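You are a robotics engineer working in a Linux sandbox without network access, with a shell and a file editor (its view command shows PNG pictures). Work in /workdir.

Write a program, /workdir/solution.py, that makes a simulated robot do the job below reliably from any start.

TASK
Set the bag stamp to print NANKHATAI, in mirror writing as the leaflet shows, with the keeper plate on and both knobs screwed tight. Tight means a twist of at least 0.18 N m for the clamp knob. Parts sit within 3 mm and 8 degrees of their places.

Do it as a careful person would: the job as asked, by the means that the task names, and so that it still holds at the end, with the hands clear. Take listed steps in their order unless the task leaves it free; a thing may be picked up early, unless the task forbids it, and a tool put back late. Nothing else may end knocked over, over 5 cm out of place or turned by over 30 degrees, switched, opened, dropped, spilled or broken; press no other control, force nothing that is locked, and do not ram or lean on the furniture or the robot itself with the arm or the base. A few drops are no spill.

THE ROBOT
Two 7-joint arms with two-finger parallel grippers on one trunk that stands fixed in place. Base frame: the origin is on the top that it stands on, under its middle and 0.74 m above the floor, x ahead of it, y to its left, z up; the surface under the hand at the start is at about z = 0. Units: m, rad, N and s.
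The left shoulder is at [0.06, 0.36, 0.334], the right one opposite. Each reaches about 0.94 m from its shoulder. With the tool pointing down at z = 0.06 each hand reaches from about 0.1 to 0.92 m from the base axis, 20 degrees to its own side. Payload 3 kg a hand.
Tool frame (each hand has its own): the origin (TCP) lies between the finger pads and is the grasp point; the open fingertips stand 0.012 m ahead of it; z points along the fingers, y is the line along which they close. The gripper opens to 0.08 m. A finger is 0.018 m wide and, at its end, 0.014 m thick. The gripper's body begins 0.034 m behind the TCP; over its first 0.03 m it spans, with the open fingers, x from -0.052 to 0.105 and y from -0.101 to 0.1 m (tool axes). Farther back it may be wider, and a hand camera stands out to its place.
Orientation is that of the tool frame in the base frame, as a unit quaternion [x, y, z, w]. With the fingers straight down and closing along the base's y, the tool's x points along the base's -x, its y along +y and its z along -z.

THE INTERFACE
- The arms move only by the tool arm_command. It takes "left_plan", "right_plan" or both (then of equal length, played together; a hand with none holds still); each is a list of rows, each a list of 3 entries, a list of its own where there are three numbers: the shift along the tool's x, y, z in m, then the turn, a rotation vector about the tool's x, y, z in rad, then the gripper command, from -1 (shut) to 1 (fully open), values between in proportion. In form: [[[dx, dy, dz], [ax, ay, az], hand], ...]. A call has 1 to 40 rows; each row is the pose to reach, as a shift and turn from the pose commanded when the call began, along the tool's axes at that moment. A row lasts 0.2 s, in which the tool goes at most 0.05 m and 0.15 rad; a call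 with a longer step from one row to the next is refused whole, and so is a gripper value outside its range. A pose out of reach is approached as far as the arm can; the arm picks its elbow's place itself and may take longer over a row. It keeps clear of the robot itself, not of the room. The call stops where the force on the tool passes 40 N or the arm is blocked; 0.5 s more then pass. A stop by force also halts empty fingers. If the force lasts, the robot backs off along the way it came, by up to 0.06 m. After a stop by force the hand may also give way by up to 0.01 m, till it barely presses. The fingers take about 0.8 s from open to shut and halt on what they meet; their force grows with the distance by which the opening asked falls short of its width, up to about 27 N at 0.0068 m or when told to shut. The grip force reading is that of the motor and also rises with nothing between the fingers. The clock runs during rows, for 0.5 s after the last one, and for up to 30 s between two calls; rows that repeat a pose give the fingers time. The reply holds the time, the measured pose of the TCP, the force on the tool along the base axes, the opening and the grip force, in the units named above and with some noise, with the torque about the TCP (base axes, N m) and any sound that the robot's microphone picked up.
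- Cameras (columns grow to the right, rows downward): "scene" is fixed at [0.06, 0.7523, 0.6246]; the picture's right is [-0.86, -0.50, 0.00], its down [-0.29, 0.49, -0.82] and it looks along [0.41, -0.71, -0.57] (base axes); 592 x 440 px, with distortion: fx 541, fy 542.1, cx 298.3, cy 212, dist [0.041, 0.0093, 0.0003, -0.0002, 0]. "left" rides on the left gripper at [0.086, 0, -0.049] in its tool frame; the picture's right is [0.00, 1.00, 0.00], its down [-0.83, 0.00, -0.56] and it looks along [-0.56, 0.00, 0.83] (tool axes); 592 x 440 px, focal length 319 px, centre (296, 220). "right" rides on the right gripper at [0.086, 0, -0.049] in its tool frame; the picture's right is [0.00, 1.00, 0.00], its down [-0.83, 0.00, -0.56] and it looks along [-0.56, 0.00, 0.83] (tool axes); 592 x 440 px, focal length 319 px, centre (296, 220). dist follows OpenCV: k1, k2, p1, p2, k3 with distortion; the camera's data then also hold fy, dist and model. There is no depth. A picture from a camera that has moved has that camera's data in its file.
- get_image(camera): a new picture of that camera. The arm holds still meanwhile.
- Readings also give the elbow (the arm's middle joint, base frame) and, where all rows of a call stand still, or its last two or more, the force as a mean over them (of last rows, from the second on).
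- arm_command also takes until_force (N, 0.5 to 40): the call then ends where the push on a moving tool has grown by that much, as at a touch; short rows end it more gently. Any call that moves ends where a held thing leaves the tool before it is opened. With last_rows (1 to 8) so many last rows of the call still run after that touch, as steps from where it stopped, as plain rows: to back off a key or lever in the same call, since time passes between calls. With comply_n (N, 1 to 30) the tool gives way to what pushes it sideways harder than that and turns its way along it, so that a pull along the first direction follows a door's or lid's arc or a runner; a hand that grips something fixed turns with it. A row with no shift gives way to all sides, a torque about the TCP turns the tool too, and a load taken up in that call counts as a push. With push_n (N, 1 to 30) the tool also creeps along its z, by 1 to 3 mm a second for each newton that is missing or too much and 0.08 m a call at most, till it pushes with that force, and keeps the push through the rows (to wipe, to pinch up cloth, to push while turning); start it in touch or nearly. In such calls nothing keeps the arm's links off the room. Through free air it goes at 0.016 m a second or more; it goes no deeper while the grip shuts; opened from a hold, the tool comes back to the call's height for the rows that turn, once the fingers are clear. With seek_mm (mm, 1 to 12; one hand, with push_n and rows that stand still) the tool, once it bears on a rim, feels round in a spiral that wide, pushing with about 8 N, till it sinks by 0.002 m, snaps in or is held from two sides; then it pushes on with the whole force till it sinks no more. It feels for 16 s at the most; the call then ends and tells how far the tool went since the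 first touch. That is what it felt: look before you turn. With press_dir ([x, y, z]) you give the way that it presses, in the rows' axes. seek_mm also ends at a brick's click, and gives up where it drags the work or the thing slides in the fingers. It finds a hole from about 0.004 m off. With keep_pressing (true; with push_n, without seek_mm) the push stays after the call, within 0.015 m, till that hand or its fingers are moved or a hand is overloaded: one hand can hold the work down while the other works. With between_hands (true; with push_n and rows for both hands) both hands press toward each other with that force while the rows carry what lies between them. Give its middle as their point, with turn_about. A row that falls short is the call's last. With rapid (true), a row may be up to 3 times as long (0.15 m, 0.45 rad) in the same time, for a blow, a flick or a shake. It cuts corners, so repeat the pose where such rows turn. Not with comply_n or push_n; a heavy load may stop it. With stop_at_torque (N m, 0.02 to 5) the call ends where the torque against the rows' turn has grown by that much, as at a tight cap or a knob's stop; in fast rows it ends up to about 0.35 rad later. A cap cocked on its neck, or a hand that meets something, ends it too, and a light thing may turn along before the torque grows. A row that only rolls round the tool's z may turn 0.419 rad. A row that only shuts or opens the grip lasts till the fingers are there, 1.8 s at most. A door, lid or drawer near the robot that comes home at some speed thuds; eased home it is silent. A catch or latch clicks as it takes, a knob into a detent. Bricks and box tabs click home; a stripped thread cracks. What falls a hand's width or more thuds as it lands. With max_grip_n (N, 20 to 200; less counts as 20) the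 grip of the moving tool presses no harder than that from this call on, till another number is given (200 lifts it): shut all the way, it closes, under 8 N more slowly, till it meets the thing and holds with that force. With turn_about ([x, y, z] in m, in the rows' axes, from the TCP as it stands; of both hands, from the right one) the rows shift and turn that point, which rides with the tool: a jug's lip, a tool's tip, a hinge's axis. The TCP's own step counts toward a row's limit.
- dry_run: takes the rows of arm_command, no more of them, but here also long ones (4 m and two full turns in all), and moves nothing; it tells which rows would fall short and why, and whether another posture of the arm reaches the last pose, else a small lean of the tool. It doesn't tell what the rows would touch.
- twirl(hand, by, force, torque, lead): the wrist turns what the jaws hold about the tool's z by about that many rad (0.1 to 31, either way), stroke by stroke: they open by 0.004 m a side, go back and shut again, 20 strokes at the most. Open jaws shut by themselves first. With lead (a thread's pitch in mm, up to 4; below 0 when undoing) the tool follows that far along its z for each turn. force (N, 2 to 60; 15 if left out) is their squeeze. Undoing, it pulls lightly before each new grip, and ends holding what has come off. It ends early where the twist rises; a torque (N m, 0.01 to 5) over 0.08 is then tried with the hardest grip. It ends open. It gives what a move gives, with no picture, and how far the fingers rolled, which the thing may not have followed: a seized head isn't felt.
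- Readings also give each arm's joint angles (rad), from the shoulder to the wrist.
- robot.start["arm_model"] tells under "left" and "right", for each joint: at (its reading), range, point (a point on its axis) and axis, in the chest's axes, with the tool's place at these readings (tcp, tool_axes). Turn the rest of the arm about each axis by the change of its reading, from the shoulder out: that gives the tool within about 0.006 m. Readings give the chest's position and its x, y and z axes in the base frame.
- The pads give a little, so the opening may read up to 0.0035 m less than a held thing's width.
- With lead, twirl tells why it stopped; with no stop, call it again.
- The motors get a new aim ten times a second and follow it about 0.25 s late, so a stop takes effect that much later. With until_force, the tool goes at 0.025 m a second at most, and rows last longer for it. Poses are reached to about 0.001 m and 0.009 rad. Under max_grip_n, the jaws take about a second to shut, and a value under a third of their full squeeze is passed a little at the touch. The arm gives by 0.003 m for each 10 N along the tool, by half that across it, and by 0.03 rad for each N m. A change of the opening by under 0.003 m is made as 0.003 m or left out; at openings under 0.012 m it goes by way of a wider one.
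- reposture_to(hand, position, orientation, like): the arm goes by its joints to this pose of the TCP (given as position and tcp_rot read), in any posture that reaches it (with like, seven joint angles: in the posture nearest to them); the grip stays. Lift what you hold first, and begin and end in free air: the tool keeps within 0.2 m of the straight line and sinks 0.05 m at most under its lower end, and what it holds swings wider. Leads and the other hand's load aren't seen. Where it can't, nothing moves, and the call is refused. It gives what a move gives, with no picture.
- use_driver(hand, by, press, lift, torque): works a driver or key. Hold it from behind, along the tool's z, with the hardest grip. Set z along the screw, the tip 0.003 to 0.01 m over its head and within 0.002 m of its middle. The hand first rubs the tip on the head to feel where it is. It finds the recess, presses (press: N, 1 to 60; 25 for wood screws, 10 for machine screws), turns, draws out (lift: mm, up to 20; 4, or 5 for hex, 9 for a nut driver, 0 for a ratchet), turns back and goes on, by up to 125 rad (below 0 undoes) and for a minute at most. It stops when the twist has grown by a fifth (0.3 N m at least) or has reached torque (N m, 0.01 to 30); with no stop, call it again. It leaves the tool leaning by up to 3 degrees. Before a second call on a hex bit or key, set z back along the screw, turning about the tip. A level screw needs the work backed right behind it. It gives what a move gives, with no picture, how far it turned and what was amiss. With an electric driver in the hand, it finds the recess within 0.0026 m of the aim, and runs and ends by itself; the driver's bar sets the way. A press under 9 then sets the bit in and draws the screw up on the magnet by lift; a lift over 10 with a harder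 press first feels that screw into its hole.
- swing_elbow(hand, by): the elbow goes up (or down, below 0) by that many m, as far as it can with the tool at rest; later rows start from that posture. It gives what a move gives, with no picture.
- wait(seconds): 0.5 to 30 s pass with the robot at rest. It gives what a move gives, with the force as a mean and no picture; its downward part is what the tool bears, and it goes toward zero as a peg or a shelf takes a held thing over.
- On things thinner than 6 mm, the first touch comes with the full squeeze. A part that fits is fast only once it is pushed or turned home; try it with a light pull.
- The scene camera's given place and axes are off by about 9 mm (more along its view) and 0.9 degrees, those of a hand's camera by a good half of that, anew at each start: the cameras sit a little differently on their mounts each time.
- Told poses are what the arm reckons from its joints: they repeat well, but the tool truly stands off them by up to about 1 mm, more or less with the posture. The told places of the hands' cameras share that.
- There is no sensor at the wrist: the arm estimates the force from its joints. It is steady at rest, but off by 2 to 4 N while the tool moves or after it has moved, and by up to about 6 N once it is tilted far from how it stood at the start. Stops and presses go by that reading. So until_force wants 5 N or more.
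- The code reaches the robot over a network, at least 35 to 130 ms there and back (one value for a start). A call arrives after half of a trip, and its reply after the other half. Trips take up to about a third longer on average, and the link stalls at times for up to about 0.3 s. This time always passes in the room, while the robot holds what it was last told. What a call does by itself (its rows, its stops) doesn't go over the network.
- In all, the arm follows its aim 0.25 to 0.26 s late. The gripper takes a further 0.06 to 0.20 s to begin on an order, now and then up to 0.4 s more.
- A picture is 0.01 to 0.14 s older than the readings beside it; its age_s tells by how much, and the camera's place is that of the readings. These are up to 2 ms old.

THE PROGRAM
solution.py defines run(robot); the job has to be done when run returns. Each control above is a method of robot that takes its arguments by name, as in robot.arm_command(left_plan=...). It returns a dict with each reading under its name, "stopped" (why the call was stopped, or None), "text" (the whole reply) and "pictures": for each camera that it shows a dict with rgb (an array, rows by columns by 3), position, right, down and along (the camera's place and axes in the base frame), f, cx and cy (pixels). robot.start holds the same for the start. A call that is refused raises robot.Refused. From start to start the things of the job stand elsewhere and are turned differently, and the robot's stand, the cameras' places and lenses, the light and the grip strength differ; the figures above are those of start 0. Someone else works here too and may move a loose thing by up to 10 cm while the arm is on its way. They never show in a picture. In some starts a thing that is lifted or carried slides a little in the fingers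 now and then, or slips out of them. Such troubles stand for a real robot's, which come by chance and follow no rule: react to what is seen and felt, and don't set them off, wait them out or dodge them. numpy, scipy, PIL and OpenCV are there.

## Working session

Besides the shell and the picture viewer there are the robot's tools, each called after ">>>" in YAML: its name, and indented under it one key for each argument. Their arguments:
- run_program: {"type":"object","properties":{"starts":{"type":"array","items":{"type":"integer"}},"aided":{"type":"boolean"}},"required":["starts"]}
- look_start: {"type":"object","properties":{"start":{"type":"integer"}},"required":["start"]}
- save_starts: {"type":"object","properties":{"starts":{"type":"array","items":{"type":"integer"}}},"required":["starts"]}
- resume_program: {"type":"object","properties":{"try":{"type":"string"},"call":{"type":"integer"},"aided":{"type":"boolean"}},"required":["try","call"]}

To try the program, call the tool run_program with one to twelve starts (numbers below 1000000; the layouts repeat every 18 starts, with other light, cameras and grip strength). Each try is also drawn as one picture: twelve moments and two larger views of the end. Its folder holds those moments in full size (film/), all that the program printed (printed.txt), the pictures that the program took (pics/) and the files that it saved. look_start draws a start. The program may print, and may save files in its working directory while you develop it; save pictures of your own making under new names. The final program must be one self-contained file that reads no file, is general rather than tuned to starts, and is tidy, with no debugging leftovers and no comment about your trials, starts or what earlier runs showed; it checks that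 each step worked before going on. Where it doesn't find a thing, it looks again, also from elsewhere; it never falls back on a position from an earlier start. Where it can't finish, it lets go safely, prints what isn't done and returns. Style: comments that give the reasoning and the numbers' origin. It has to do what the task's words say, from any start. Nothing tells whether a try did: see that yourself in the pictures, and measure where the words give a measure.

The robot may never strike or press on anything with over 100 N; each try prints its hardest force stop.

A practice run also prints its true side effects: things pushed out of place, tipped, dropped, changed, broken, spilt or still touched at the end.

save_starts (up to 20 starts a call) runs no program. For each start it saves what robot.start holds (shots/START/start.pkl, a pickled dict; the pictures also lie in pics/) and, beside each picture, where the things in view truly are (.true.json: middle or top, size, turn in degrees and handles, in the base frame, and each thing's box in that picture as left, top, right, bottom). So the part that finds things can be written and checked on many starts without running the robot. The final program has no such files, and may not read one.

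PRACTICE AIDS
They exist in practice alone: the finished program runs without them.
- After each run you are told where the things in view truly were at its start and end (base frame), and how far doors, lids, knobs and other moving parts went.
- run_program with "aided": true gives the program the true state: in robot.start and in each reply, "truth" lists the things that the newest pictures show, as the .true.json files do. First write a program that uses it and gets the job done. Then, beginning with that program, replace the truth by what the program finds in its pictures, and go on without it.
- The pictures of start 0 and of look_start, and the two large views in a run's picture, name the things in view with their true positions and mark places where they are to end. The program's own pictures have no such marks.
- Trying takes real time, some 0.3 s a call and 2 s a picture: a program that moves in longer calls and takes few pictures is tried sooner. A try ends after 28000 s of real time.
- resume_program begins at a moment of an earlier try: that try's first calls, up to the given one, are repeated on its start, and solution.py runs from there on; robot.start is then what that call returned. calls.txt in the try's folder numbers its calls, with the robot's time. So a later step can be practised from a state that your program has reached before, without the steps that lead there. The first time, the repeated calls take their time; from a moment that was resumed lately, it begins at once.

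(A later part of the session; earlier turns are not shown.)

```bash
cd /workdir && cat dev/p5_task.py | sed -n 1,420p
```

```text
# ----------------------------------------------------------------------------------------------
# The job
# ----------------------------------------------------------------------------------------------

TOUCH = 7           # N: a contact, as against the 2 to 4 N that the force reading is off in motion
TIGHT = 0.27        # N m: half as much again as is asked for, since the wrist only estimates it
BARELY_TIGHT = 0.2
PATIENCE = 2800     # s: the job takes about 1000 s without a mishap
HOLD_DOWN = 12      # N: at least 6 N arrive, and 2 N of friction at the far letters hold 0.3 N m
KNOB_SEAT = (HOLDER_TOP + PLATE_TOP) * MM
THREAD = 0.006      # a knob meets the thread this far above its seat,
LEAD = 0.001        # and sinks by this much a turn
KNOB_GRIP = 0.014   # the TCP's height over that seat: the fingertips then clear the plate by 2 mm
SPARES = "LE"
WHOLE_TABLE = [(x, y) for y in np.arange(-0.5, 0.5, 0.18) for x in (0.46, 0.28)]


@dataclass(eq=False)
class Place:
    """Where a part goes, in the holder's frame.

    `jam` is how far above its seat a part may stop and still have gone in; a part that sits on top
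    of the dividers, the letters or the stud stops higher.
    """
    name: str
    shape: Shape
    seats: list
    jam: float

    def takes(self, thing):
        return thing.shape is self.shape and (thing.upright or self.shape is PLATE)

    def holds(self, off):
        """Whether a part that is this pose off a seat is in it."""
        if self.shape is KNOB:
            return norm(off[:2, 3]) < 0.005 and off[2, 2] > np.cos(8 * DEG)
        misses = carry(off, self.shape.corners) - self.shape.corners
        return norm(misses[:, :2]).max() < 0.003 and np.abs(misses[:, 2]).max() < self.jam


def places():
    both_ways = lambda T: [T, T @ HALF_TURN]
    letters = [Place(f"letter {k + 1} ({letter})", BLOCKS[letter],
                     both_ways(pocket(k))[:1 + (letter in SAME_UPSIDE_DOWN)], 0.006)
               for k, letter in enumerate(WORD)]
    plate = Place("the keeper plate", PLATE, both_ways(shift(z=HOLDER_TOP * MM)), 0.011)
    knobs = [Place(f"knob {k + 1}", KNOB, list(shift(x * MM, 0, KNOB_SEAT + THREAD) @ spin(2, ALL_ROUND)), 0.004)
             for k, x in enumerate((STUD_X, -STUD_X))]
    return letters + [plate] + knobs


def viewpoint(point, distance, yaw, tilt):
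    """The tool pose from which the hand camera looks at the point, this far off the vertical."""
    R = spin(2, yaw) @ DOWN @ spin(1, CAMERA_LEAN - tilt)
    return shift(*(np.array(point) - carry(R @ MOUNT, [0, 0, distance]))) @ R


class Job:
    def __init__(self, robot):
        self.robot, self.scene = robot, Scene()
        self.planner = Planner(self.scene)
        self.left, self.right = (Arm(robot, name, self.scene) for name in ("left", "right"))
        self.left.other, self.right.other = self.right, self.left
        self.cameras = {"left": Camera(), "right": Camera()}
        self.arm = self.left        # the one at work; the other waits aside
        self.carried = None         # the thing in its hand,
        self.held = None            # and that thing's pose in tool axes
        self.unsearched = list(WHOLE_TABLE)     # where to look if parts are missing, from the end
        self.places, self.tight = places(), []

    # Arms

    def arms_for(self, point):
        return (self.left, self.right) if point[1] > -0.04 else (self.right, self.left)

    def park(self, arm):
        side = np.sign(arm.chain.shoulder[1])
        aside = shift(0.34, 0.52 * side, 0.42) @ spin(2, 0.5 * side) @ DOWN
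        if apart(arm.T, aside)[0] > 0.01:
            arm.go([aside])

    def use(self, arm):
        self.arm = arm.other
        self.park(arm.other)
        self.arm = arm

    def lower(self, P):
        """Comes down to the pose P or to a touch. Returns how far above P the tool has stopped."""
        arm = self.arm
        above = lambda: arm.T[2, 3] - P[2, 3]
        # The arm stops a quarter of a second late, so the last 20 mm go at 10 mm a second.
        stopped = above() > 0.024 and arm.move(lifted(P, 0.02), step=0.005, until_force=TOUCH)
        stopped = stopped or arm.move(P, step=0.002, until_force=TOUCH)
        log("lower", stopped, "above %.1f" % (above() / MM), arm.force)  # DEBUG
        return above()

    def rise(self):
        """Lifts the hand straight up till it and its load are clear of everything on the table."""
        arm = self.arm
        low = (PALM + fingers(arm.width) + arm.load).at(arm.T).corners[..., 2].min()
        if low < HOVER:
            # Slowly at first, so that what the fingers brush isn't dragged along.
            start = arm.aim
            stopped = arm.move(*[lifted(start, by) for by in (0.003, 0.008, 0.016, max(HOVER + 0.005 - low, 0.03))])
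            if stopped and stopped != FELL_SHORT:
                raise Trouble(f"the {arm.name} hand is stuck: {stopped}")

    # Looking

    def picture(self):
        # The arm takes about a second after a move to settle within 0.1 mm.
        self.arm.command("wait", seconds=0.5)
        name = self.arm.name
        return View(self.robot.get_image(camera=name)["pictures"][name], self.cameras[name],
                    fingers(self.arm.width))

    def look(self, arm, point, distance, tilt, yaws=ALL_ROUND):
        """A list with a view of the point, from the one of these sides that suits the arm best; an
        empty list if it can take none of them."""
        self.use(arm)
        obstacles, screens = self.scene.obstacles(), self.scene.screens() + STAND
        options = []
        for yaw in yaws:
            P = viewpoint(point, distance, yaw, tilt * DEG)
            hand = (PALM + fingers(arm.opening) + arm.load).at(P)
            if (hand.gaps(obstacles + CLUTTER).min() > 0.015
                    and not screens.hide((P @ MOUNT)[:3, 3], np.array([point]) + [0, 0, 0.02])[0]):
                options.append((arm.effort([P], obstacles), P))
        for cost, P in sorted(options, key=lambda option: option[0])[:2]:
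            try:
                if cost < np.inf:
                    arm.go([P])
                    return [self.picture()]
            except Trouble as trouble:
                print(trouble)
        return []

    def look_twice(self, point, distance, tilts=(8, 36)):
        """Two views of the point from different sides, by whichever arm can take them."""
        views = []
        for arm in (self.arm,) if self.carried else self.arms_for(point):
            for tilt in (*tilts, 22, 45):
                sights = [(view.eye - point) / norm(view.eye - point) for view in views]
                yaws = [yaw for yaw in ALL_ROUND
                        if all(-(viewpoint(point, 1, yaw, tilt * DEG) @ MOUNT)[:3, 2] @ sight < np.cos(33 * DEG)
                               for sight in sights)]
                views += self.look(arm, point, distance, tilt, yaws)
                if len(views) == 2:
                    return views
        return views

    def overview(self, x=0.36, distance=0.335):
        """Views that cover the whole width of the table from high up."""
        sweep = ((self.left, 0.42), (self.left, 0.18), (self.right, -0.02), (self.right, -0.22), (self.right, -0.42))
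        return [view for arm, y in sweep for view in self.look(arm, (x, y, 0), distance, 10, [0])]

    def survey(self):
        """Finds the holder, calibrates the cameras on it, and then finds everything else."""
        scene = self.scene
        for arm in (self.left, self.right):
            arm.glide(shift(z=max(0.38 - arm.T[2, 3], 0)) @ arm.aim, step=0.045)
        views = []
        for x in (0.36, 0.42, 0.3):
            views += self.overview(x)
            scene.holder, scene.leaflet = find_oblong(views, HOLDER, "grey", 133, 26, HOLDER_TOP), find_leaflet(views)
            if scene.holder is not None and scene.leaflet is not None:
                break
        else:
            raise Trouble("the holder or the leaflet is nowhere to be seen")
        # The holder is alike at both ends. As in the leaflet, the letters' tops point away.
        if scene.holder[0, 1] < 0:
            scene.holder = scene.holder @ HALF_TURN
        for arm in (self.right, self.left):
            self.calibrate(arm, [view for view in views if view.camera is self.cameras[arm.name]])
        scene.map_large_things(views)
        scene.discover(views)

    def calibrate(self, arm, far_views):
        """Views aimed beside the holder's middle tell the camera's roll from the holder's turn."""
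        camera = self.cameras[arm.name]
        sides = ((0, 5, 0.2, 0, 0.04), (45, 34, 0.22, -0.04, 0), (90, 30, 0.19, 0.05, 0),
                 (180, 15, 0.2, 0, -0.03), (225, 20, 0.2, 0.04, 0), (270, 10, 0.17, -0.06, 0))
        for _ in range(3):
            T = self.scene.holder
            views = [view for yaw, tilt, distance, x, y in sides for view in self.look(
                arm, carry(T, [x, y, 0.017]), distance, tilt, yaw_of(T) + np.array([yaw, yaw + 15]) * DEG)]
            if len(views) > 3:
                T, share = calibrate(camera, views + far_views, T)
                log("calibrated", arm.name, len(views), share, (inv(MOUNT) @ camera.mount)[:3, 3] / MM, rotvec(inv(MOUNT) @ camera.mount) / DEG, T[:2, 3] / MM, yaw_of(T) / DEG)  # DEBUG
                if share > 0.75:
                    self.scene.holder = T
                    return
            # The holder may have been moved since the first views.
            camera.mount, far_views = MOUNT, []
            self.find_holder()
        raise Trouble(f"the {arm.name} camera's pictures of the holder don't agree")

    def find_holder(self):
        """Looks for the holder afresh, round where it was."""
        scene = self.scene
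        views = self.look_twice(carry(scene.holder, [0, 0, 0.017]), 0.32, (8, 28))
        if not views:
            raise Trouble("the holder can't be looked at")
        if any(place.shape is PLATE for place in scene.fitted):
            T = find_oblong(views, PLATE, "brass", 133, 21, 22, least=0.25)     # partly covered
        else:
            T = find_oblong(views, HOLDER, "grey", 133, 26, HOLDER_TOP)
        yaw, starts = yaw_of(scene.holder), [scene.holder]
        if T is not None:
            starts.append(flat(*T[:2, 3], 0, yaw + wrap(2 * (yaw_of(T) - yaw)) / 2))
        T, share, _ = max((fit_level(views, HOLDER, T, [8, 4, 2]) for T in starts), key=lambda fit: fit[2])
        log("find holder", round(share, 2), (inv(scene.holder) @ T)[:3, 3] / MM, (yaw_of(T) - yaw_of(scene.holder)) / DEG)  # DEBUG
        if share < 0.3:
            raise Trouble("the holder is not to be seen")
        scene.holder = T

    def find_plate(self):
        """Looks for the plate where it was, then over the whole table."""
        scene = self.scene
        others = scene.round_plate()
        views = self.look_twice(scene.plate.middle, 0.3, (8, 30)) if scene.plate else []
        T = find_plate(views, others) if views else None
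        if T is None:
            views, T = [], find_plate(self.overview(), others)
        if T is None:
            raise Trouble("the plate is not to be seen")
        if scene.plate_home is None:
            scene.plate_home = flat(*T[:2, 3], RESTS_TOP * MM, yaw_of(T))
        if not views or apart(T, scene.plate_home)[0] > 0.006:
            # Off its rests it may lean, which only views from its two long sides show for certain.
            scene.plate = Thing(PLATE, T)
            for side in (90, 270):
                for arm in self.arms_for(T[:3, 3]):
                    seen = self.look(arm, T[:3, 3], 0.28, 25, yaw_of(T) + np.array([side, side - 35, side + 35]) * DEG)
                    views += seen
                    if seen:
                        break
            better = find_plate(views, others) if views else None
            T = T if better is None else better
        else:
            T = flat(*T[:2, 3], RESTS_TOP * MM, yaw_of(T))
        scene.plate = Thing(PLATE, scene.bear_plate(T), sure=True)
        log("plate", len(views), T[:3, 3] / MM, scene.plate.T[2, 3] / MM, "yaw", yaw_of(T) / DEG, "roll, pitch", np.arcsin(T[2, 1::-1]) / DEG, [(t["centre"], t["yaw"], t["tilt"]) for t in _D["last"] if "plate" in t["name"] and "tilt" in t])  # DEBUG

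    def inspect(self, thing):
        """Looks closely at a thing, and with it at the doubtful ones round it."""
        scene = self.scene
        near = [other.middle for other in scene.doubtful() if norm(other.middle - thing.middle) < 0.08]
        point, looks = thing.middle if thing.looks else np.mean(near + [thing.middle], 0), thing.looks
        thing.sure = False
        scene.update(self.look_twice(point, (0.19, 0.15, 0.22)[looks % 3], ((8, 36), (30, 30), (20, 40))[looks % 3]))
        for other in scene.loose:
            if norm(other.middle - thing.middle) < 0.015:
                other.looks = looks + 1

    def search(self):
        """Looks for missing things at the next of the places where they may be."""
        self.scene.update(self.look_twice(np.r_[self.unsearched.pop()[:2], 0.01], 0.27))

    # Handling

    def take(self, plan):
        """Picks the thing up, after a last look from just above it."""
        arm, thing, scene = plan.arm, plan.thing, self.scene
        log("take", thing, thing.middle, plan)  # DEBUG
        self.use(arm)
        arm.grip(plan.opening)
        P = thing.T @ plan.grasp
        self.planner.failed.append((arm, P))
        arm.go([lifted(P, HOVER), P])
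        if not self.check_lying(thing, self.picture()):
            raise Trouble(f"the {thing} isn't where it was")
        P = thing.T @ plan.grasp
        if self.planner.room(thing, [P, lifted(P, 0.02)], plan.opening).max() == np.inf:
            raise Trouble(f"there is no room to take the {thing} that way")
        arm.glide(lifted(P, 0.045))
        thing.sure = False
        if self.lower(P) > 0.002:
            raise Trouble(f"the hand met something over the {thing}")
        # The pads give, so the width reads up to 3.5 mm short.
        if not -0.0035 < arm.grip(0) - plan.width < 0.002:
            arm.grip(plan.opening)
            raise Trouble(f"the fingers didn't shut on the {thing} as they should")
        self.planner.failed.pop()
        scene.remove(thing)
        self.carried, self.width = thing, plan.width
        self.hold(inv(plan.grasp))
        self.rise()

    def hold(self, held):
        self.held, self.arm.load = held, self.carried.shape.solid.at(held)

    def check_load(self, view):
        """Measures how the thing sits in the hand."""
        if self.arm.width < self.width - 0.004:
            raise Trouble(f"the {self.carried} has slipped out of the hand")
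        held, share, hits = fit_held(view, self.carried.shape, self.held)
        log("held", self.carried, round(share, 2), hits, (held - self.held)[:3, 3] / MM, rotvec(held @ inv(self.held)) / DEG)  # DEBUG
        if share > 0.5 and hits > 10:
            self.hold(held)
        return share > 0.5 and hits > 10

    def release(self, T, play):
        """Lets go of the thing, which should then lie at T, and returns a view of it."""
        arm, thing = self.arm, self.carried
        arm.grip(arm.width + play)
        self.carried, arm.load = None, NOTHING
        thing.T, thing.level = T, lowest(T, thing.shape.corners)
        thing.leans, thing.sure, thing.looks = False, False, 0
        self.scene.add(thing)
        self.rise()
        return self.picture()

    def check_lying(self, thing, view):
        thing.sure = self.scene.still_there(thing, view)
        if not thing.sure:
            self.unsearched.append(thing.middle)
        return thing.sure

    def put_down(self):
        """Sets the carried thing down on a free place, upright if the grasp allows; if there is no
        such place, right under the hand."""
        arm, thing = self.arm, self.carried
        for _ in range(4):
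            self.check_load(self.picture())
            P, level = self.planner.spot(arm, thing, self.held) or (arm.aim, 0)
            log("put down", thing, P[:3, 3], "tilt", np.arcsin(P[2, 0]) / DEG)  # DEBUG
            self.planner.failed.append((arm, P))
            arm.go([lifted(P, HOVER), P])
            self.planner.failed.pop()
            before = self.held
            self.check_load(self.picture())
            if apart(before, self.held)[1] < 3 * DEG:
                break
        # The thing is pressed down lightly, but the bare hand is kept off the table.
        self.lower(lifted(P, level + max(-0.0015 - lowest(P @ self.held, thing.shape.corners),
                                         0.0003 - lowest(P, HAND_OUTLINE) - 0.01 * (thing.shape is PLATE))))
        view = self.release(settled(thing.shape, arm.T @ self.held, level), PLAY)
        self.planner.laid = 0 if thing.upright else self.planner.laid + 1
        self.check_lying(thing, view)

    def check_holder(self, view):
        """Refits the holder in a close view; tells whether it is still there."""
        scene = self.scene
        others = sum((thing.solid for thing in scene.loose), self.arm.load.grown(0.001).at(view.tool))
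        T, share, hits = fit_holder(view, scene.stamp(), scene.holder, others)
        log("holder", round(share, 2), hits, (inv(scene.holder) @ T)[:3, 3] / MM, (yaw_of(T) - yaw_of(scene.holder)) / DEG)  # DEBUG
        if share > 0.55 and hits > 40:
            scene.holder = T
        return share > 0.55 and hits > 40

    def press_in(self, P, jam):
        """Lowers the carried part to the tool pose P. Returns how far above that it has stopped.

        The arm is too stiff to slide down a chamfer, so where the part stops on a rim, the hand
        feels round for the hole; the plate may stop twice, on the letters and on the studs.
        """
        arm = self.arm
        above, before = self.lower(lifted(P, -0.001)) - 0.001, np.inf
        while 0.6 * jam < above < min(before - 0.0015, 0.025):
            arm.move(arm.aim, rest=2, push_n=8, seek_mm=4, press_dir=arm.downward)
            arm.aim, before, above = arm.T, above, arm.T[2, 3] - P[2, 3]
            log("seek", (inv(P) @ arm.T)[:3, 3] / MM)  # DEBUG
        return above

    def insert(self, place):
        """Brings the carried part over its place, measures both, and lowers it in."""
        arm, thing, scene = self.arm, self.carried, self.scene
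        for _ in range(3):
            seats = [scene.holder @ seat for seat in place.seats]
            k = self.planner.seat(arm, thing, seats, self.held)
            if k is None:
                break
            seat = inv(scene.holder) @ seats[k]
            goal = lambda: scene.holder @ seat @ inv(self.held)
            arm.go([lifted(goal(), HOVER), goal()])
            view = self.picture()
            if not self.check_load(view):
                break
            if not self.check_holder(view):
                self.find_holder()
                continue
            P = goal()
            arm.glide(lifted(P, HOVER), lifted(P, 0.04))
            if self.press_in(P, place.jam) > place.jam:
                self.check_load(self.picture())     # it may only have slid down in the fingers
            if (arm.T - goal())[2, 3] < place.jam:
                # Feeling for the hole may have dragged the holder along.
                scene.holder = shift(*(arm.T - goal())[:2, 3]) @ scene.holder
                view = self.release(scene.holder @ seat, 0.008)
                self.check_holder(view)
                thing.T = scene.holder @ seat
                # A knob is caught by the thread at once; it is looked at again before it is turned.
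                thing.sure = place.shape is KNOB or self.check_lying(thing, view)
                return
            print(f"{place.name} did not go in")
            self.rise()
        raise Trouble(f"{place.name} won't go in with this grasp")

    def shift_aside(self, things):
        """Stands up or moves the one of these things that is easiest to take; False if none can be."""
        for choice in (0, 1):
            plans = [self.planner.grasp(self.arms_for(thing.middle)[choice], thing) for thing in things]
            if any(plans):
                self.take(min(filter(None, plans), key=lambda plan: plan.cost))
                self.put_down()
                return True
        return False

    def drag_plate(self):
        """Draws a plate that has fallen where it can't be taken into the open; False if it can't."""
        plate = self.scene.plate
        for arm in self.arms_for(plate.middle):
            found = self.planner.dragging(arm, plate)
            if found:
                P, by = found
                log("drag", arm.name, carry(inv(plate.T), P[:3, 3]) / MM, by / MM)  # DEBUG
                self.use(arm)
```

```bash
cd /workdir && cat dev/p5_task.py | sed -n 420,680p
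```

```text
                self.use(arm)
                arm.grip(0)
                self.planner.failed.append((arm, P))
                arm.go([lifted(P, HOVER), P, shift(*by) @ P])
                arm.glide(lifted(P, 0.03))
                plate.sure = False
                if not 0.001 < self.lower(lifted(P, -0.006)) < 0.011:
                    raise Trouble("the hand didn't come down on the plate")
                # Slowly, so that the hand keeps up as the plate sinks.
                arm.move(shift(*by) @ arm.aim, step=0.0013, push_n=HOLD_DOWN, press_dir=arm.downward)
                log("dragged", (arm.T - P)[:3, 3] / MM, arm.force)  # DEBUG
                arm.aim, plate.T = arm.T, shift(*by) @ plate.T
                self.rise()
                return True
        return False

    # Steps

    def recover(self):
        """Frees the hand after trouble, and sets down what it may still hold."""
        arm = self.arm
        if self.carried and arm.command("wait", seconds=0.5) and arm.width < self.width - 0.004:
            print(f"the {self.carried} was lost on the way")
            if self.carried.shape is PLATE:
                T = arm.T @ self.held
                self.scene.plate = Thing(PLATE, flat(*T[:2, 3], 0.02, yaw_of(T)))
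            else:
                self.unsearched.append(arm.T[:3, 3])
            self.carried, arm.load = None, NOTHING
        self.rise()
        if self.carried:
            self.put_down()

    def advance(self, place):
        """Makes one move toward getting a part into this place."""
        scene = self.scene
        doubtful = scene.doubtful()
        if doubtful:
            return self.inspect(min(doubtful, key=lambda thing: norm(thing.middle - self.arm.T[:3, 3])))
        # A part that is not accounted for might lie in the hand's way.
        if scene.complete():
            self.unsearched = list(WHOLE_TABLE)
        elif self.unsearched:
            return self.search()
        if place.shape is PLATE and not (scene.plate and scene.plate.sure):
            return self.find_plate()
        if scene.note_fitted(place):
            return None
        movable = [thing for thing in scene.loose if not (thing.letter and thing.letter in SPARES)]
        if self.shift_aside([thing for thing in scene.loose if scene.on_holder(thing)]):
            return None
        ready = [thing for thing in scene.loose + [scene.plate] if thing and place.takes(thing)]
        seats = [] if place.shape is KNOB else [scene.holder @ seat for seat in place.seats]
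        for choice in (0, 1):
            plans = [self.planner.grasp(self.arms_for(thing.middle)[choice], thing, seats) for thing in ready]
            if any(plans):
                self.take(min(filter(None, plans), key=lambda plan: plan.cost))
                self.insert(place)
                return scene.note_fitted(place)
        # A part that stands too close to others is moved; one that lies is stood up and then read.
        wanted = ready or [thing for thing in movable if thing.shape.cue == place.shape.cue and not thing.upright]
        neighbours = [thing for thing in movable
                      if any(0 < norm(thing.middle - other.middle) < 0.09 for other in wanted)]
        if self.shift_aside(wanted):
            return None
        if place.shape is PLATE and self.drag_plate():
            raise Trouble("the plate lay where it couldn't be taken")
        if self.shift_aside(neighbours):
            return None
        for thing in scene.loose + ready:
            thing.sure, thing.looks = False, min(thing.looks, 2)
        self.unsearched = list(WHOLE_TABLE)
        raise Trouble(f"nothing can be taken for {place.name}")

    def measure_knob(self, knob, views):
        """Notes how high a knob stands on its stud. Returns its pose as the views show it, or None."""
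        scene = self.scene
        fits = [fit_level(views, KNOB, scene.holder @ shift(*knob.T[:2, 3], z), [5, 3, 2, 2], scene.things(knob),
                          (0.001, 0.001, 0.002, 1e-4)) for z in KNOB_SEAT + np.linspace(0, THREAD, 5)]
        T, share, hits = max(fits, key=lambda fit: fit[1] * fit[2])
        log("knob", [(round(f[1], 2), f[2], round(f[0][2, 3] / MM, 1)) for f in fits], (inv(scene.holder) @ T)[:3, 3] / MM)  # DEBUG
        if share < 0.5:
            return None
        knob.T = shift(*knob.T[:2, 3], T[2, 3])
        return T

    def steady(self, arm, grasp):
        """Holds the stamp down. Left to itself it would turn along at about 0.2 N m."""
        scene, self.arm = self.scene, arm
        arm.grip(0)
        arm.go([lifted(scene.holder @ grasp, HOVER), scene.holder @ grasp])
        if not self.check_holder(self.picture()):
            raise Trouble("the holder isn't where it was")
        P = scene.holder @ grasp
        arm.glide(lifted(P, 0.03))
        if not 0.001 < self.lower(lifted(P, -0.007)) < 0.01:
            raise Trouble("the hand didn't come down on the letters")
        arm.move(arm.aim, rest=5, push_n=HOLD_DOWN, keep_pressing=True, press_dir=arm.downward)
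        log("pressing", arm.force, (inv(P) @ arm.T)[:3, 3] / MM)  # DEBUG
        arm.aim = arm.T

    def stroke(self, P, angle, **options):
        """Grips the knob at the pose P, turns by the angle, lets go and turns back. Returns how far
        the hand has turned, and whether the twist has stopped it."""
        arm = self.arm
        if abs(arm.grip(0) - 0.025) > 0.003:
            raise Trouble("the fingers didn't shut on the knob as they should")
        stopped = arm.move(P @ spin(2, angle), turn=0.3, **options)
        rolled = rotvec(inv(P) @ arm.T)[2]
        arm.grip(KNOB_OPENING)
        arm.glide(P @ spin(2, rolled), P, turn=0.4)
        log("stroke", round(rolled, 2), stopped and stopped[:60])  # DEBUG
        return max(rolled, 0.1), "torque" in (stopped or "")

    def turn_home(self, knob, P, angle):
        """Turns the knob down its thread, stroke by stroke, till the twist shows that it is tight."""
        seated = 2 * np.pi * THREAD / LEAD
        most, tight = max(knob.turned, seated) + 4 * np.pi, False
        # Before the thread is used up, a twist only comes from the hand pulling sideways.
        while not (tight and knob.turned > seated - 0.5):
            if knob.turned > most:
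                raise Trouble("the knob turns on and on")
            # Half a turn past the seat with no stop, the fingers are slipping: their grip is weak.
            torque = TIGHT if knob.turned < seated + np.pi else BARELY_TIGHT
            rolled, tight = self.stroke(P, angle, stop_at_torque=torque)
            knob.turned += rolled
        # After a stop the hand swings back a little and eases the knob. So the last strokes have
        # none; the fingers slip at about 0.3 N m, which keeps the thread safe.
        for _ in range(round(150 * DEG / angle + 0.3)):
            self.stroke(P, angle)

    def screw(self, place):
        """One hand holds the stamp while the other turns the knob down; then looks whether it is home."""
        scene, knob = self.scene, self.scene.fitted[place]
        stud = lambda: carry(scene.holder, [*knob.T[:2, 3], KNOB_SEAT + KNOB_GRIP])
        for arm in (self.arm, self.arm.other):
            self.park(arm)
        found = self.planner.steadying((self.left, self.right), stud())
        if found is None:
            raise Trouble(f"the hands have no room to tighten {place.name}")
        helper, arm = found[0], found[0].other
        log("steady", helper.name, found[1][:3, 3] / MM, np.arcsin(found[1][2, 0]) / DEG)  # DEBUG
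        self.planner.failed.append((helper, scene.holder @ found[1]))
        try:
            self.steady(*found)
            self.arm = arm
            way = self.planner.strokes(arm, stud())[0]
            if way is None:
                raise Trouble(f"there is no room to turn {place.name}")
            P, angle = way[1], apart(way[1], way[-1])[1]
            arm.grip(KNOB_OPENING)
            arm.go(way)
            view = self.picture()
            self.check_holder(view)
            T = self.measure_knob(knob, [view])
            if T is None:
                raise Trouble(f"{place.name} is not to be seen on its stud")
            if not knob.turned and T[2, 3] < KNOB_SEAT + THREAD / 3:
                # Upside down, a knob doesn't catch the thread and drops right onto the plate.
                knob.T, knob.level = T, KNOB_SEAT
                knob.turn_over()
                scene.add(scene.fitted.pop(place))
                raise Trouble(f"{place.name} is upside down")
            P[:2, 3] = T[:2, 3]
            arm.glide(lifted(P, 0.045))
            if self.lower(P) > 0.002:
                raise Trouble(f"the hand met something over {place.name}")
            self.turn_home(knob, P, angle)
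            self.rise()
            self.measure_knob(knob, [self.picture()])
        finally:
            # The turning hand leaves first: it may reach over the other.
            arm.grip(KNOB_OPENING)
            for self.arm in (arm, helper):
                self.rise()
                self.park(self.arm)
        if knob.T[2, 3] > KNOB_SEAT + THREAD / 2:
            raise Trouble(f"{place.name} is stuck short of the plate")
        self.planner.failed.pop()
        self.tight.append(place)

    def review(self):
        """After trouble: finds the holder again, and checks that the knobs on it are still there."""
        scene = self.scene
        self.find_holder()
        for place, knob in list(scene.fitted.items()):
            if place.shape is KNOB and place not in self.tight:
                point = carry(scene.holder, knob.middle)
                views = self.look_twice(point, 0.17)
                if views and not any(self.measure_knob(knob, [view]) is not None for view in views):
                    del scene.fitted[place]
                    self.unsearched.append(point)

    def is_done(self, place):
        return place in (self.tight if place.shape is KNOB else self.scene.fitted)

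    def complete(self, place):
        """Goes on till this place's part is on and tight; after trouble it frees the hand and looks again."""
        moves, troubles, shaken = itertools.count(), 0, False
        while troubles < 12 and self.arm.time < PATIENCE and next(moves) < 60:
            try:
                self.recover()
                if shaken:
                    shaken = False
                    self.review()
                if self.is_done(place):
                    return
                if place in self.scene.fitted:
                    self.screw(place)
                else:
                    self.advance(place)
            except Trouble as trouble:
                print(trouble)
                troubles, shaken = troubles + 1, True
        raise Trouble(f"giving up on {place.name}")

    def work(self):
        self.survey()
        for place in self.places:
            self.complete(place)
            log(place.name, "is on")  # DEBUG

    def let_go(self):
        """Sets down what the hand still holds: on a free place, or else gently where it is."""
        try:
            self.recover()
        except Trouble:
            if self.carried:
                arm = self.arm
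                self.lower(shift(z=-lowest(arm.T @ self.held, self.carried.shape.corners)) @ arm.aim)
                self.release(arm.T @ self.held, PLAY)

    def finish(self):
        """Lets go, takes the hands clear and tells what is not done."""
        for step in (self.let_go, lambda: self.park(self.arm), lambda: self.park(self.arm.other)):
            try:
                step()
            except Trouble as trouble:
                print(trouble)
        missing = [f"{place.name} is not {'tight' if place in self.scene.fitted else 'on'}"
                   for place in self.places if not self.is_done(place)]
        print("Not done: " + "; ".join(missing) if missing else f"The stamp is set to print {WORD}.")


def run(robot):
    job = Job(robot)
    try:
        job.work()
    except Trouble as trouble:
        print(trouble)
    finally:
        job.finish()
```

```bash
cd /workdir && cat dev/p4_plan.py
```

```text
# ----------------------------------------------------------------------------------------------
# Ways to hold a thing and to set it down
# ----------------------------------------------------------------------------------------------

HOVER = 0.055       # the hand looks from this high over a grasp, clear of the tallest block
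PLAY = 0.010        # the fingers open this much wider than the thing, if there is room
KNOB_OPENING = 0.034    # between strokes; wider, the fingers would meet the last letter
ALL_ROUND = np.arange(0, 360, 30) * DEG
ON_ITS_SIDE = 8     # the cost of setting a thing down other than upright
ARM_WEIGHT = 0.3    # what the arm's comfort counts beside the safety of a grasp
HAND_OUTLINE = np.unique((PALM + fingers(0.02)).corners.reshape(-1, 3) * [1, 0, 1], axis=0)


def lifted(P, by):
    """Tool poses moved upward, in the plane of the pads so that these pass the thing freely."""
    up = np.array([0, 0, 1]) - P[..., 2, 1, None] * P[..., :3, 1]
    return pose(by * up / norm(up)[..., None]) @ P


def lowest(T, points):
    """The height of the lowest of the points, for each of the poses T."""
    return (T[..., 2, :3] @ points.T).min(-1) + T[..., 2, 3]


def tightness(gap, weight):
    """A cost for coming nearer than 5 mm, the sum of what pictures and arm may be off by."""
    return np.where(gap > 0.0008, weight * np.maximum(1 - gap / 0.005, 0), np.inf)


def resting(shape):
    """What may point up when a thing rests: its top or a side. A block's narrow sides slope by 8 degrees."""
    sides = [(1, 0, 0), (-1, 0, 0), (0, 0.99, -0.139), (0, -0.99, -0.139)]
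    return np.vstack([(0, 0, 1), raised(circle(1, 12), 0) if shape is KNOB else sides])


def settled(shape, T, level):
    """The pose into which a thing tips when it is let go so: the nearest way that it can rest."""
    up = max(resting(shape), key=lambda up: up @ T[2, :3])
    axis = np.cross(T[:3, :3] @ up, [0, 0, 1])
    about = shift(*shape.middle(T))
    return shape.rest(about @ twist(np.r_[0, 0, 0, axis]) @ inv(about) @ T, level)


def stances(shape, held, drop=0.0):
    """How to set down a thing that is held so (in tool axes): tool poses over the origin, costs.

    The hand can tilt by about 33 degrees with its camera down and by 62 with it up before it meets
    the table, which together is just enough to stand a lying block up. A block may be let go a few
    degrees off upright; it tips only at 20. Failing that, the thing is laid on a side. Where the hand
    would come down first, the thing may be left to fall by `drop`.
    """
    ups = held[:, :3, :3] @ resting(shape).T
    best, cheapest = np.zeros_like(held), np.full(len(held), np.inf)
    for side, lean in itertools.product(range(ups.shape[-1]), (0, 2, -2, 4, -4, 7, -7)):
        x, y, z = ups[..., side].T
        P = DOWN @ spin(1, np.arctan2(x, -z) + lean * DEG)
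        P[:, 2, 3] = -lowest(P @ held, shape.corners)
        P[:, 0, 3] = -(P @ held @ [*shape.middle(np.eye(4)), 1])[:, 0]
        room = lowest(P, HAND_OUTLINE)
        fall = np.clip(0.001 - room, 0, drop)
        P[:, 2, 3] += fall
        cost = ON_ITS_SIDE * (side > 0) + 0.2 * abs(lean) + tightness(room + fall, 2) + fall / MM
        better = (cost < cheapest) & (P[:, 2, 2] < 0) & (np.abs(y) < 0.25)
        best[better], cheapest[better] = P[better], cost[better]
    return best, cheapest


@dataclass
class Grasps:
    """Tool poses in a thing's frame. Those of one `family` differ only by a shift.

    Each has the width between the pads, a cost, and further costs for setting the thing down and
    for fitting it to the holder.
    """
    T: np.ndarray
    family: np.ndarray
    width: np.ndarray
    cost: np.ndarray
    setting: np.ndarray
    fitting: np.ndarray

    def ranked(self, T, to_fit, laid=0):
        """The grasps that keep the hand off the table with the thing at T, best first, and costs.

        The more often a thing has just been `laid` on a side, the more it costs to do so again.
        """
        poses = T @ self.T
        tilt, roll = np.arccos(np.clip(-poses[:, 2, 2], -1, 1)), np.abs(poses[:, 2, 1])
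        use = self.fitting if to_fit else self.setting + 4 * laid * (self.setting >= ON_ITS_SIDE)
        cost = self.cost + use + 2 * tilt + 2 * roll
        index = np.flatnonzero(np.isfinite(cost) & (tilt < 72 * DEG) & (roll < 0.72))
        index = index[lowest(poses[index], HAND_OUTLINE) > 0.0008]
        index = index[np.argsort(cost[index])]
        return index, cost[index]


def face(x, z0, z1):
    """Points 2 mm apart on a flat side, `x` mm to both sides of its middle."""
    return np.array(list(itertools.product(np.arange(1 - x, x, 2), [0], np.arange(z0 + 1, z1, 2)))) * MM


def side_grasps(shape, width, frames, step, side, avoid=np.zeros((0, 3)), fits=lambda T: False):
    """Grasps across two opposite sides, along the y of each frame and at any tilt about it.

    The more of `side` the pads cover the better, and they must keep off `avoid`. `fits` tells
    which of the grasps leave room for fitting the thing.
    """
    tilts, x, z = (a.ravel() for a in np.meshgrid(np.arange(0, 360, step), np.arange(-14, 15, 2),
                                                  np.arange(-8, 33, 2)))
    T = pose(np.c_[x, 0 * x, z] * MM) @ DOWN @ spin(1, tilts * DEG)

    def under_pad(points, margin):
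        x, z = (np.float32(row[:, :3]) @ np.float32(points.T) + row[:, 3:] for row in inv(T).swapaxes(0, 1)[::2])
        return (np.abs(x) < 0.009 + margin) & (z > -0.009) & (z < 0.012 + margin)

    cover = under_pad(side, 0).mean(1)
    cover /= cover.max()
    # The thing stays 6 mm clear of the palm, and a round one has to lie well within the pads' width.
    off_centre = np.abs(inv(T)[:, 0] @ [*side.mean(0), 1])
    keep = ((cover > 0.27) & ~under_pad(avoid, 0.0025).any(1) & ((off_centre < 0.004) | (shape is not KNOB))
            & (lowest(inv(frames[0] @ T), shape.corners) > -0.028))
    each = lambda values: np.tile(values[keep], len(frames))
    T = (frames[:, None] @ T[keep]).reshape(-1, 4, 4)
    family = each(tilts) + 360 * np.repeat(np.arange(len(frames)), keep.sum()) + 1j * width
    return Grasps(T, family, np.full(len(T), width), 1.5 / each(cover) - 1.5 + 0.03 * np.abs(each(x)),
                  stances(shape, inv(T))[1], np.where(fits(T), 0, np.full(len(T), np.inf)))


def all_grasps():
    """The grasps of blocks, knobs and the plate, by their colour."""
    # A block goes into its pocket held across the holder, by its body, with the hand above its foot.
    across = side_grasps(BLANK, 0.019, spin(2, [0, np.pi]), 3, face(7, FOOT_TOP, BODY_TOP), face(7, 0, FOOT_TOP),
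                         lambda T: (lowest(T, HAND_OUTLINE) > 0.0115) & (T[:, 2, 2] < -0.7))
    along = side_grasps(BLANK, 0.014, spin(2, [np.pi / 2, -np.pi / 2]), 3, face(9, 0, BODY_TOP))
    ends = shift(z=TYPE_HEIGHT / 2 * MM) @ spin(0, [np.pi / 2, -np.pi / 2]) @ shift(z=-0.015)
    by_ends = side_grasps(BLANK, 0.031, ends, 6, face(6, 7, 23))
    by_foot = side_grasps(BLANK, 0.024, spin(2, [0, np.pi]), 3, face(7, 1, FOOT_TOP))
    kinds = (across, along, by_ends, by_foot)
    block = Grasps(*map(np.concatenate, zip(*(vars(kind).values() for kind in kinds))))
    # A knob is screwed about the tool's own axis.
    knob = side_grasps(KNOB, 0.025, spin(2, np.arange(0, 360, 15) * DEG), 6, face(3, 2, KNOB_TOP),
                       fits=lambda T: (T[:, 2, 2] < -0.999) & (norm(T[:, :2, 3]) == 0) & (T[:, 2, 3] > 0.013))
    # The plate is held across its width with the fingertips 5 mm below it, if its support lets them.
    # It hangs level when held near its middle; 14 mm off that, the camera has the window's end in view.
    # Where one side is blocked, it can be taken by a rail, with a finger in the window, and put back
    # on its rests.
    x, rail, z, turns = (a.ravel() for a in np.meshgrid([-14, -30, 0, 20], [0, -1, 1], [7, 9, 11, 13], [0, 180]))
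    plate = Grasps(spin(2, turns * DEG) @ pose(np.c_[x * MM, rail * (0.021 - RAIL / 2), z * MM]) @ DOWN,
                   turns + rail + 1j * x, np.where(rail, RAIL, 0.042), 0.1 * np.abs(x + 14) + 0.3 * (z - 7),
                   2.0 * np.abs(rail), np.where(rail, np.inf, 0))
    return {"cream": block, "dark": knob, "brass": plate}


@dataclass
class Plan:
    """A way to take a thing: the tool's pose in the thing's frame, and the fingers' settings."""
    arm: Arm
    thing: Thing
    grasp: np.ndarray
    width: float
    opening: float
    cost: float


class Planner:
    """Chooses grasps, places to set things down, and strokes.

    `failed` lists the arms and tool poses that have been tried in vain, so that a second attempt
    goes about it differently.
    """

    def __init__(self, scene):
        self.scene, self.grasps, self.failed = scene, all_grasps(), []
        self.laid = 0   # how many times in a row a thing has been set down on a side

    def room(self, thing, poses, opening):
        """A cost for the hand's nearness to other things; most for those that could be upset."""
        points = np.array(poses)[:, :3, 3]
        middle = points.mean(0)
        within = norm(points - middle).max() + 0.2
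        return sum(tightness(hand_gap(poses, opening, boxes.near(middle, within), 0.005), weight)
                   for boxes, weight in ((self.scene.fixtures(), 1), (self.scene.things(but=thing), 4)))

    def effort(self, arm, thing, P):
        """The arm's cost for coming down to the pose P."""
        misses = [apart(P, Q) for tried, Q in self.failed if tried is arm]
        return (ARM_WEIGHT * arm.effort([lifted(P, HOVER), P], self.scene.obstacles(but=thing))
                + sum(3 * np.exp(-distance / 0.02 - angle / 0.3) for distance, angle in misses))

    def seat_room(self, thing, poses, width):
        """The hand's room at a seat, shut and opened; taken a little above, as it may stop there."""
        poses = lifted(poses, 0.006 if thing.shape is PLATE else 0.002)
        shut = self.room(thing, poses, width) if thing.is_block else 0
        return 0.5 * np.minimum(shut, 8) + self.room(thing, poses, width + 0.008)

    def grasp(self, arm, thing, seats=None):
        """The best plan for taking the thing, or None.

        With `seats`, the grasp must suit fitting the thing, at one of these poses if any are given;
        else it must suit setting the thing down.
        """
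        grasps = self.grasps[thing.shape.cue]
        index, cost = grasps.ranked(thing.T, seats is not None, self.laid)
        best, tried = Plan(arm, thing, None, 0, 0, np.inf), defaultdict(list)
        for first in range(0, len(index), 300):
            if cost[first] > best.cost - 0.8:
                break
            chunk, found = index[first:first + 300], []
            for width in set(grasps.width[chunk]):
                these = grasps.width[chunk] == width
                G, base = grasps.T[chunk[these]], cost[first:first + 300][these]
                if seats:
                    base = base + np.min([self.seat_room(thing, seat @ G, width) for seat in seats], 0)
                for play, extra in ((0.006, 1),) if width == RAIL else ((PLAY, 0), (0.006, 1)):
                    total = base + extra + self.room(thing, thing.T @ G, width + play)
                    found += [(c, i, width + play) for c, i in zip(total, chunk[these]) if c < np.inf]
            for total, i, opening in sorted(found):
                # Nearly equal grasps fare alike with the arm, so only the best of a family is tried;
                # but close to the arm's own column a few millimetres decide.
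                P = thing.T @ grasps.T[i]
                out = min(norm(P[:2, 3] - arm.chain.shoulder[:2]), 0.2)
                if total > best.cost - 0.8 or any(cheaper <= total and out < before + 0.003
                                                  for cheaper, before in tried[grasps.family[i]]):
                    continue
                if self.room(thing, [lifted(P, by) for by in (0.012, 0.025, 0.04, HOVER)], opening).max() > total:
                    continue
                tried[grasps.family[i]].append((total, out))
                total += self.effort(arm, thing, P)
                if seats and total < best.cost:
                    total += min(self.effort(arm, thing, seat @ grasps.T[i]) for seat in seats)
                if total < best.cost:
                    best = Plan(arm, thing, grasps.T[i], grasps.width[i], opening, total)
        return best if best.cost < np.inf else None

    def seat(self, arm, thing, seats, held):
        """Which of the seats suits the arm best with the thing held so; None if none will do."""
        poses = np.array(seats) @ inv(held)
        costs = self.seat_room(thing, poses, arm.width) + [self.effort(arm, thing, P) for P in poses]
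        return costs.argmin() if costs.min() < np.inf else None

    def spots(self, arm, reach):
        """Level places on the table or the mat with `reach` of room round them, clear of the walls,
        the leaflet and the arms' feet by a hand's breadth."""
        scene = self.scene
        xy = np.array(list(itertools.product(np.arange(0.2, 0.6, 0.015), np.arange(-0.55, 0.5, 0.015))))
        spots = raised(xy, 0.004)
        keep = scene.supports().distance(spots) > reach - 0.01
        if scene.mat is not None:
            on_mat = MAT.solid.at(scene.mat).grown([-reach / 2, -reach / 2, 0]).distance(spots) < 0
            keep, spots[on_mat, 2] = keep | on_mat, 0.012
        keep &= scene.things().distance(spots) > reach
        keep &= (scene.screens() + scene.walls()).distance(spots + [0, 0, 0.06]) > reach + 0.07
        keep &= np.minimum(*(norm(xy - a.chain.shoulder[:2]) for a in (arm, arm.other))) > 0.25
        return spots[keep] - [0, 0, 0.004]

    def spot(self, arm, thing, held):
        """The tool pose for setting the thing down near the hand, at a place and turn from which it
        can be taken up again in the best way; and the level there. None if there is no room."""
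        if thing.shape is PLATE:
            return self.on_rests(arm, thing, held)
        (stance,), (cost,) = stances(thing.shape, held[None], drop=0.004)
        spots = self.spots(arm, 0.045)
        if cost == np.inf or not len(spots):
            return None
        grasps = self.grasps[thing.shape.cue]
        again = grasps.ranked(stance @ held, cost < ON_ITS_SIDE, self.laid + 1)[0][:1]
        uses = [(stance, arm.width + PLAY), *zip(stance @ held @ grasps.T[again], grasps.width[again] + PLAY)]
        way = 3 * norm(spots[:, :2] - arm.T[:2, 3])
        spots, way = spots[np.argsort(way)], np.sort(way)
        best, cheapest = None, np.inf
        for first, yaw in itertools.product(range(0, len(spots), 80), np.arange(0, 360, 20) * DEG):
            if way[first] > cheapest - 0.8:
                break
            places, cost = pose(spots[first:first + 80], rot(2, yaw)), way[first:first + 80]
            for P, opening in uses:
                # A further 10 mm from other things leave room for the poses to change a little.
                cost = (cost + self.room(thing, lifted(places @ P, 0.001), opening)
                        + (hand_gap(places @ P, opening, self.scene.things(), 0.015) < 0.015))
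            if cost.min() < cheapest - 0.8:
                place = places[cost.argmin()]
                total = cost.min() + sum(self.effort(arm, thing, place @ P) for P, _ in uses)
                if total < cheapest:
                    best, cheapest = (place @ stance, place[2, 3]), total
        return best

    def on_rests(self, arm, plate, held):
        """The same for the plate, which goes back on its rests."""
        T = self.scene.plate_home
        k = self.seat(arm, plate, [T, T @ HALF_TURN], held)
        return None if k is None else ((T, T @ HALF_TURN)[k] @ inv(held), T[2, 3])

    def dragging(self, arm, plate):
        """How to drag a plate that can't be taken where it lies: the tool's first pose and its shift;
        or None.

        The shut fingers press on the inner edge of a rail and draw the plate off sideways, downhill
        if it leans. 25 mm free a side for a finger; from the top of the holder it takes twice that.
        """
        scene, T = self.scene, plate.T
        distance = 0.05 if lowest(T, PLATE.corners) > 0.012 else 0.025
        loose = sum((thing.solid for thing in scene.loose), scene.upright_things())
        best, cheapest = None, np.inf
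        for side, x, turn in itertools.product((1, -1), (0, 0.025, -0.025, 0.05, -0.05), (0, np.pi)):
            out = rot(2, yaw_of(T)) @ [0, side, 0]
            edge = carry(T, [x, side * (0.021 - RAIL), PLATE_TOP * MM])
            P = flat(*edge + 0.005 * out + [0, 0, 0.012], yaw_of(T) + np.pi / 2 + turn) @ DOWN
            moved = PLATE.solid.at(flat(*(T[:3, 3] + distance * out)[:2], 0.004, yaw_of(T)))
            cost = (40 * abs(x) + tightness(moved.gaps(loose).min(), 4)
                    - 100 * moved.gaps(HOLDER.solid.at(scene.holder)).min()
                    + self.room(plate, [lifted(P, 0.003), lifted(P, HOVER), shift(*distance * out) @ P], 0).max())
            if side * T[2, 1] < np.sin(10 * DEG) and cost < cheapest:
                cost += self.effort(arm, plate, P)
                if cost < cheapest:
                    best, cheapest = (P, distance * out), cost
        return best

    def strokes(self, arm, stud):
        """How to turn a knob with the TCP at this point: the tool's poses above it and along a stroke,
        or None; and a cost.

        The open fingers must pass the last letter, and the hand the leaflet and the other hand.
        """
        scene, step = self.scene, 15 * DEG
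        poses = shift(*stud) @ DOWN @ spin(2, np.arange(24) * step)
        letters = sum((thing.solid.at(scene.holder) for thing in scene.fitted.values() if thing.is_block), NOTHING)
        tall = scene.upright_things() + PALM.grown(0.01).at(arm.other.chain.tool(arm.other.q))
        free = (hand_gap(poses, KNOB_OPENING, letters) > 0.002) & (hand_gap(poses, 0.04, tall) > 0.008)
        best, cheapest = None, np.inf
        for count, first in itertools.product((10, 8, 6, 4, 2), range(24)):
            shortness = 0.5 * (10 - count)
            if shortness < cheapest - 2.5 and np.roll(free, -first)[:count + 1].all():
                way = [lifted(poses[first], HOVER), *np.roll(poses, -first, 0)[:count + 1:2]]
                cost = shortness + arm.effort(way, scene.obstacles())
                if cost < cheapest:
                    best, cheapest = way, cost
        return best, cheapest

    def steadying(self, arms, stud):
        """Which arm is to hold the stamp down while the other turns the knob at this point, and its
        pose in the holder's frame; None if no two ways go together.

        The shut fingers press on one of the far letters: these stand highest, so the hand can lean
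        away to any side.
        """
        holder = self.scene.holder
        end = -np.sign(carry(inv(holder), stud)[0])
        grasps = np.array([flat(end * k * PITCH * MM, 0, (POCKET_FLOOR + TYPE_HEIGHT) * MM, yaw) @ DOWN
                           @ spin(1, tilt * DEG) @ shift(0.009 * np.sign(tilt), 0, -0.012)
                           for k, yaw, tilt in itertools.product((4, 2), ALL_ROUND, (0, -25, 25, 45))])
        poses = holder @ grasps
        # The turning hand sweeps 115 mm round the stud; the farther the other keeps from that the better.
        away = norm(PALM.at(poses).corners[..., :2] - stud[:2]).reshape(len(poses), -1).min(1)
        costs = 30 * np.maximum(0.19 - away, 0) + sum(self.room(None, lifted(poses, by), 0) for by in (0.005, HOVER))
        options = [(costs[k] + self.effort(arm, None, poses[k]), arm, k)
                   for arm in arms for k in np.argsort(costs)[:30] if costs[k] < np.inf]
        best, cheapest = None, np.inf
        for cost, arm, k in sorted(options, key=lambda option: option[0]):
            descent = [lifted(poses[k], HOVER), poses[k]]
            path = cost < cheapest - 3 and next(arm.ways(descent, may_wander=False), None)
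            if path:
                # The strokes are planned as if this arm were there already.
                real, arm.q = arm.q, arm.chain.follow(path[-1][None], *descent)[0][0]
                way, turning = self.strokes(arm.other, stud)
                if cost + turning < cheapest and next(arm.other.ways(way, may_wander=False), None):
                    best, cheapest = (arm, grasps[k]), cost + turning
                arm.q = real
        return best
```

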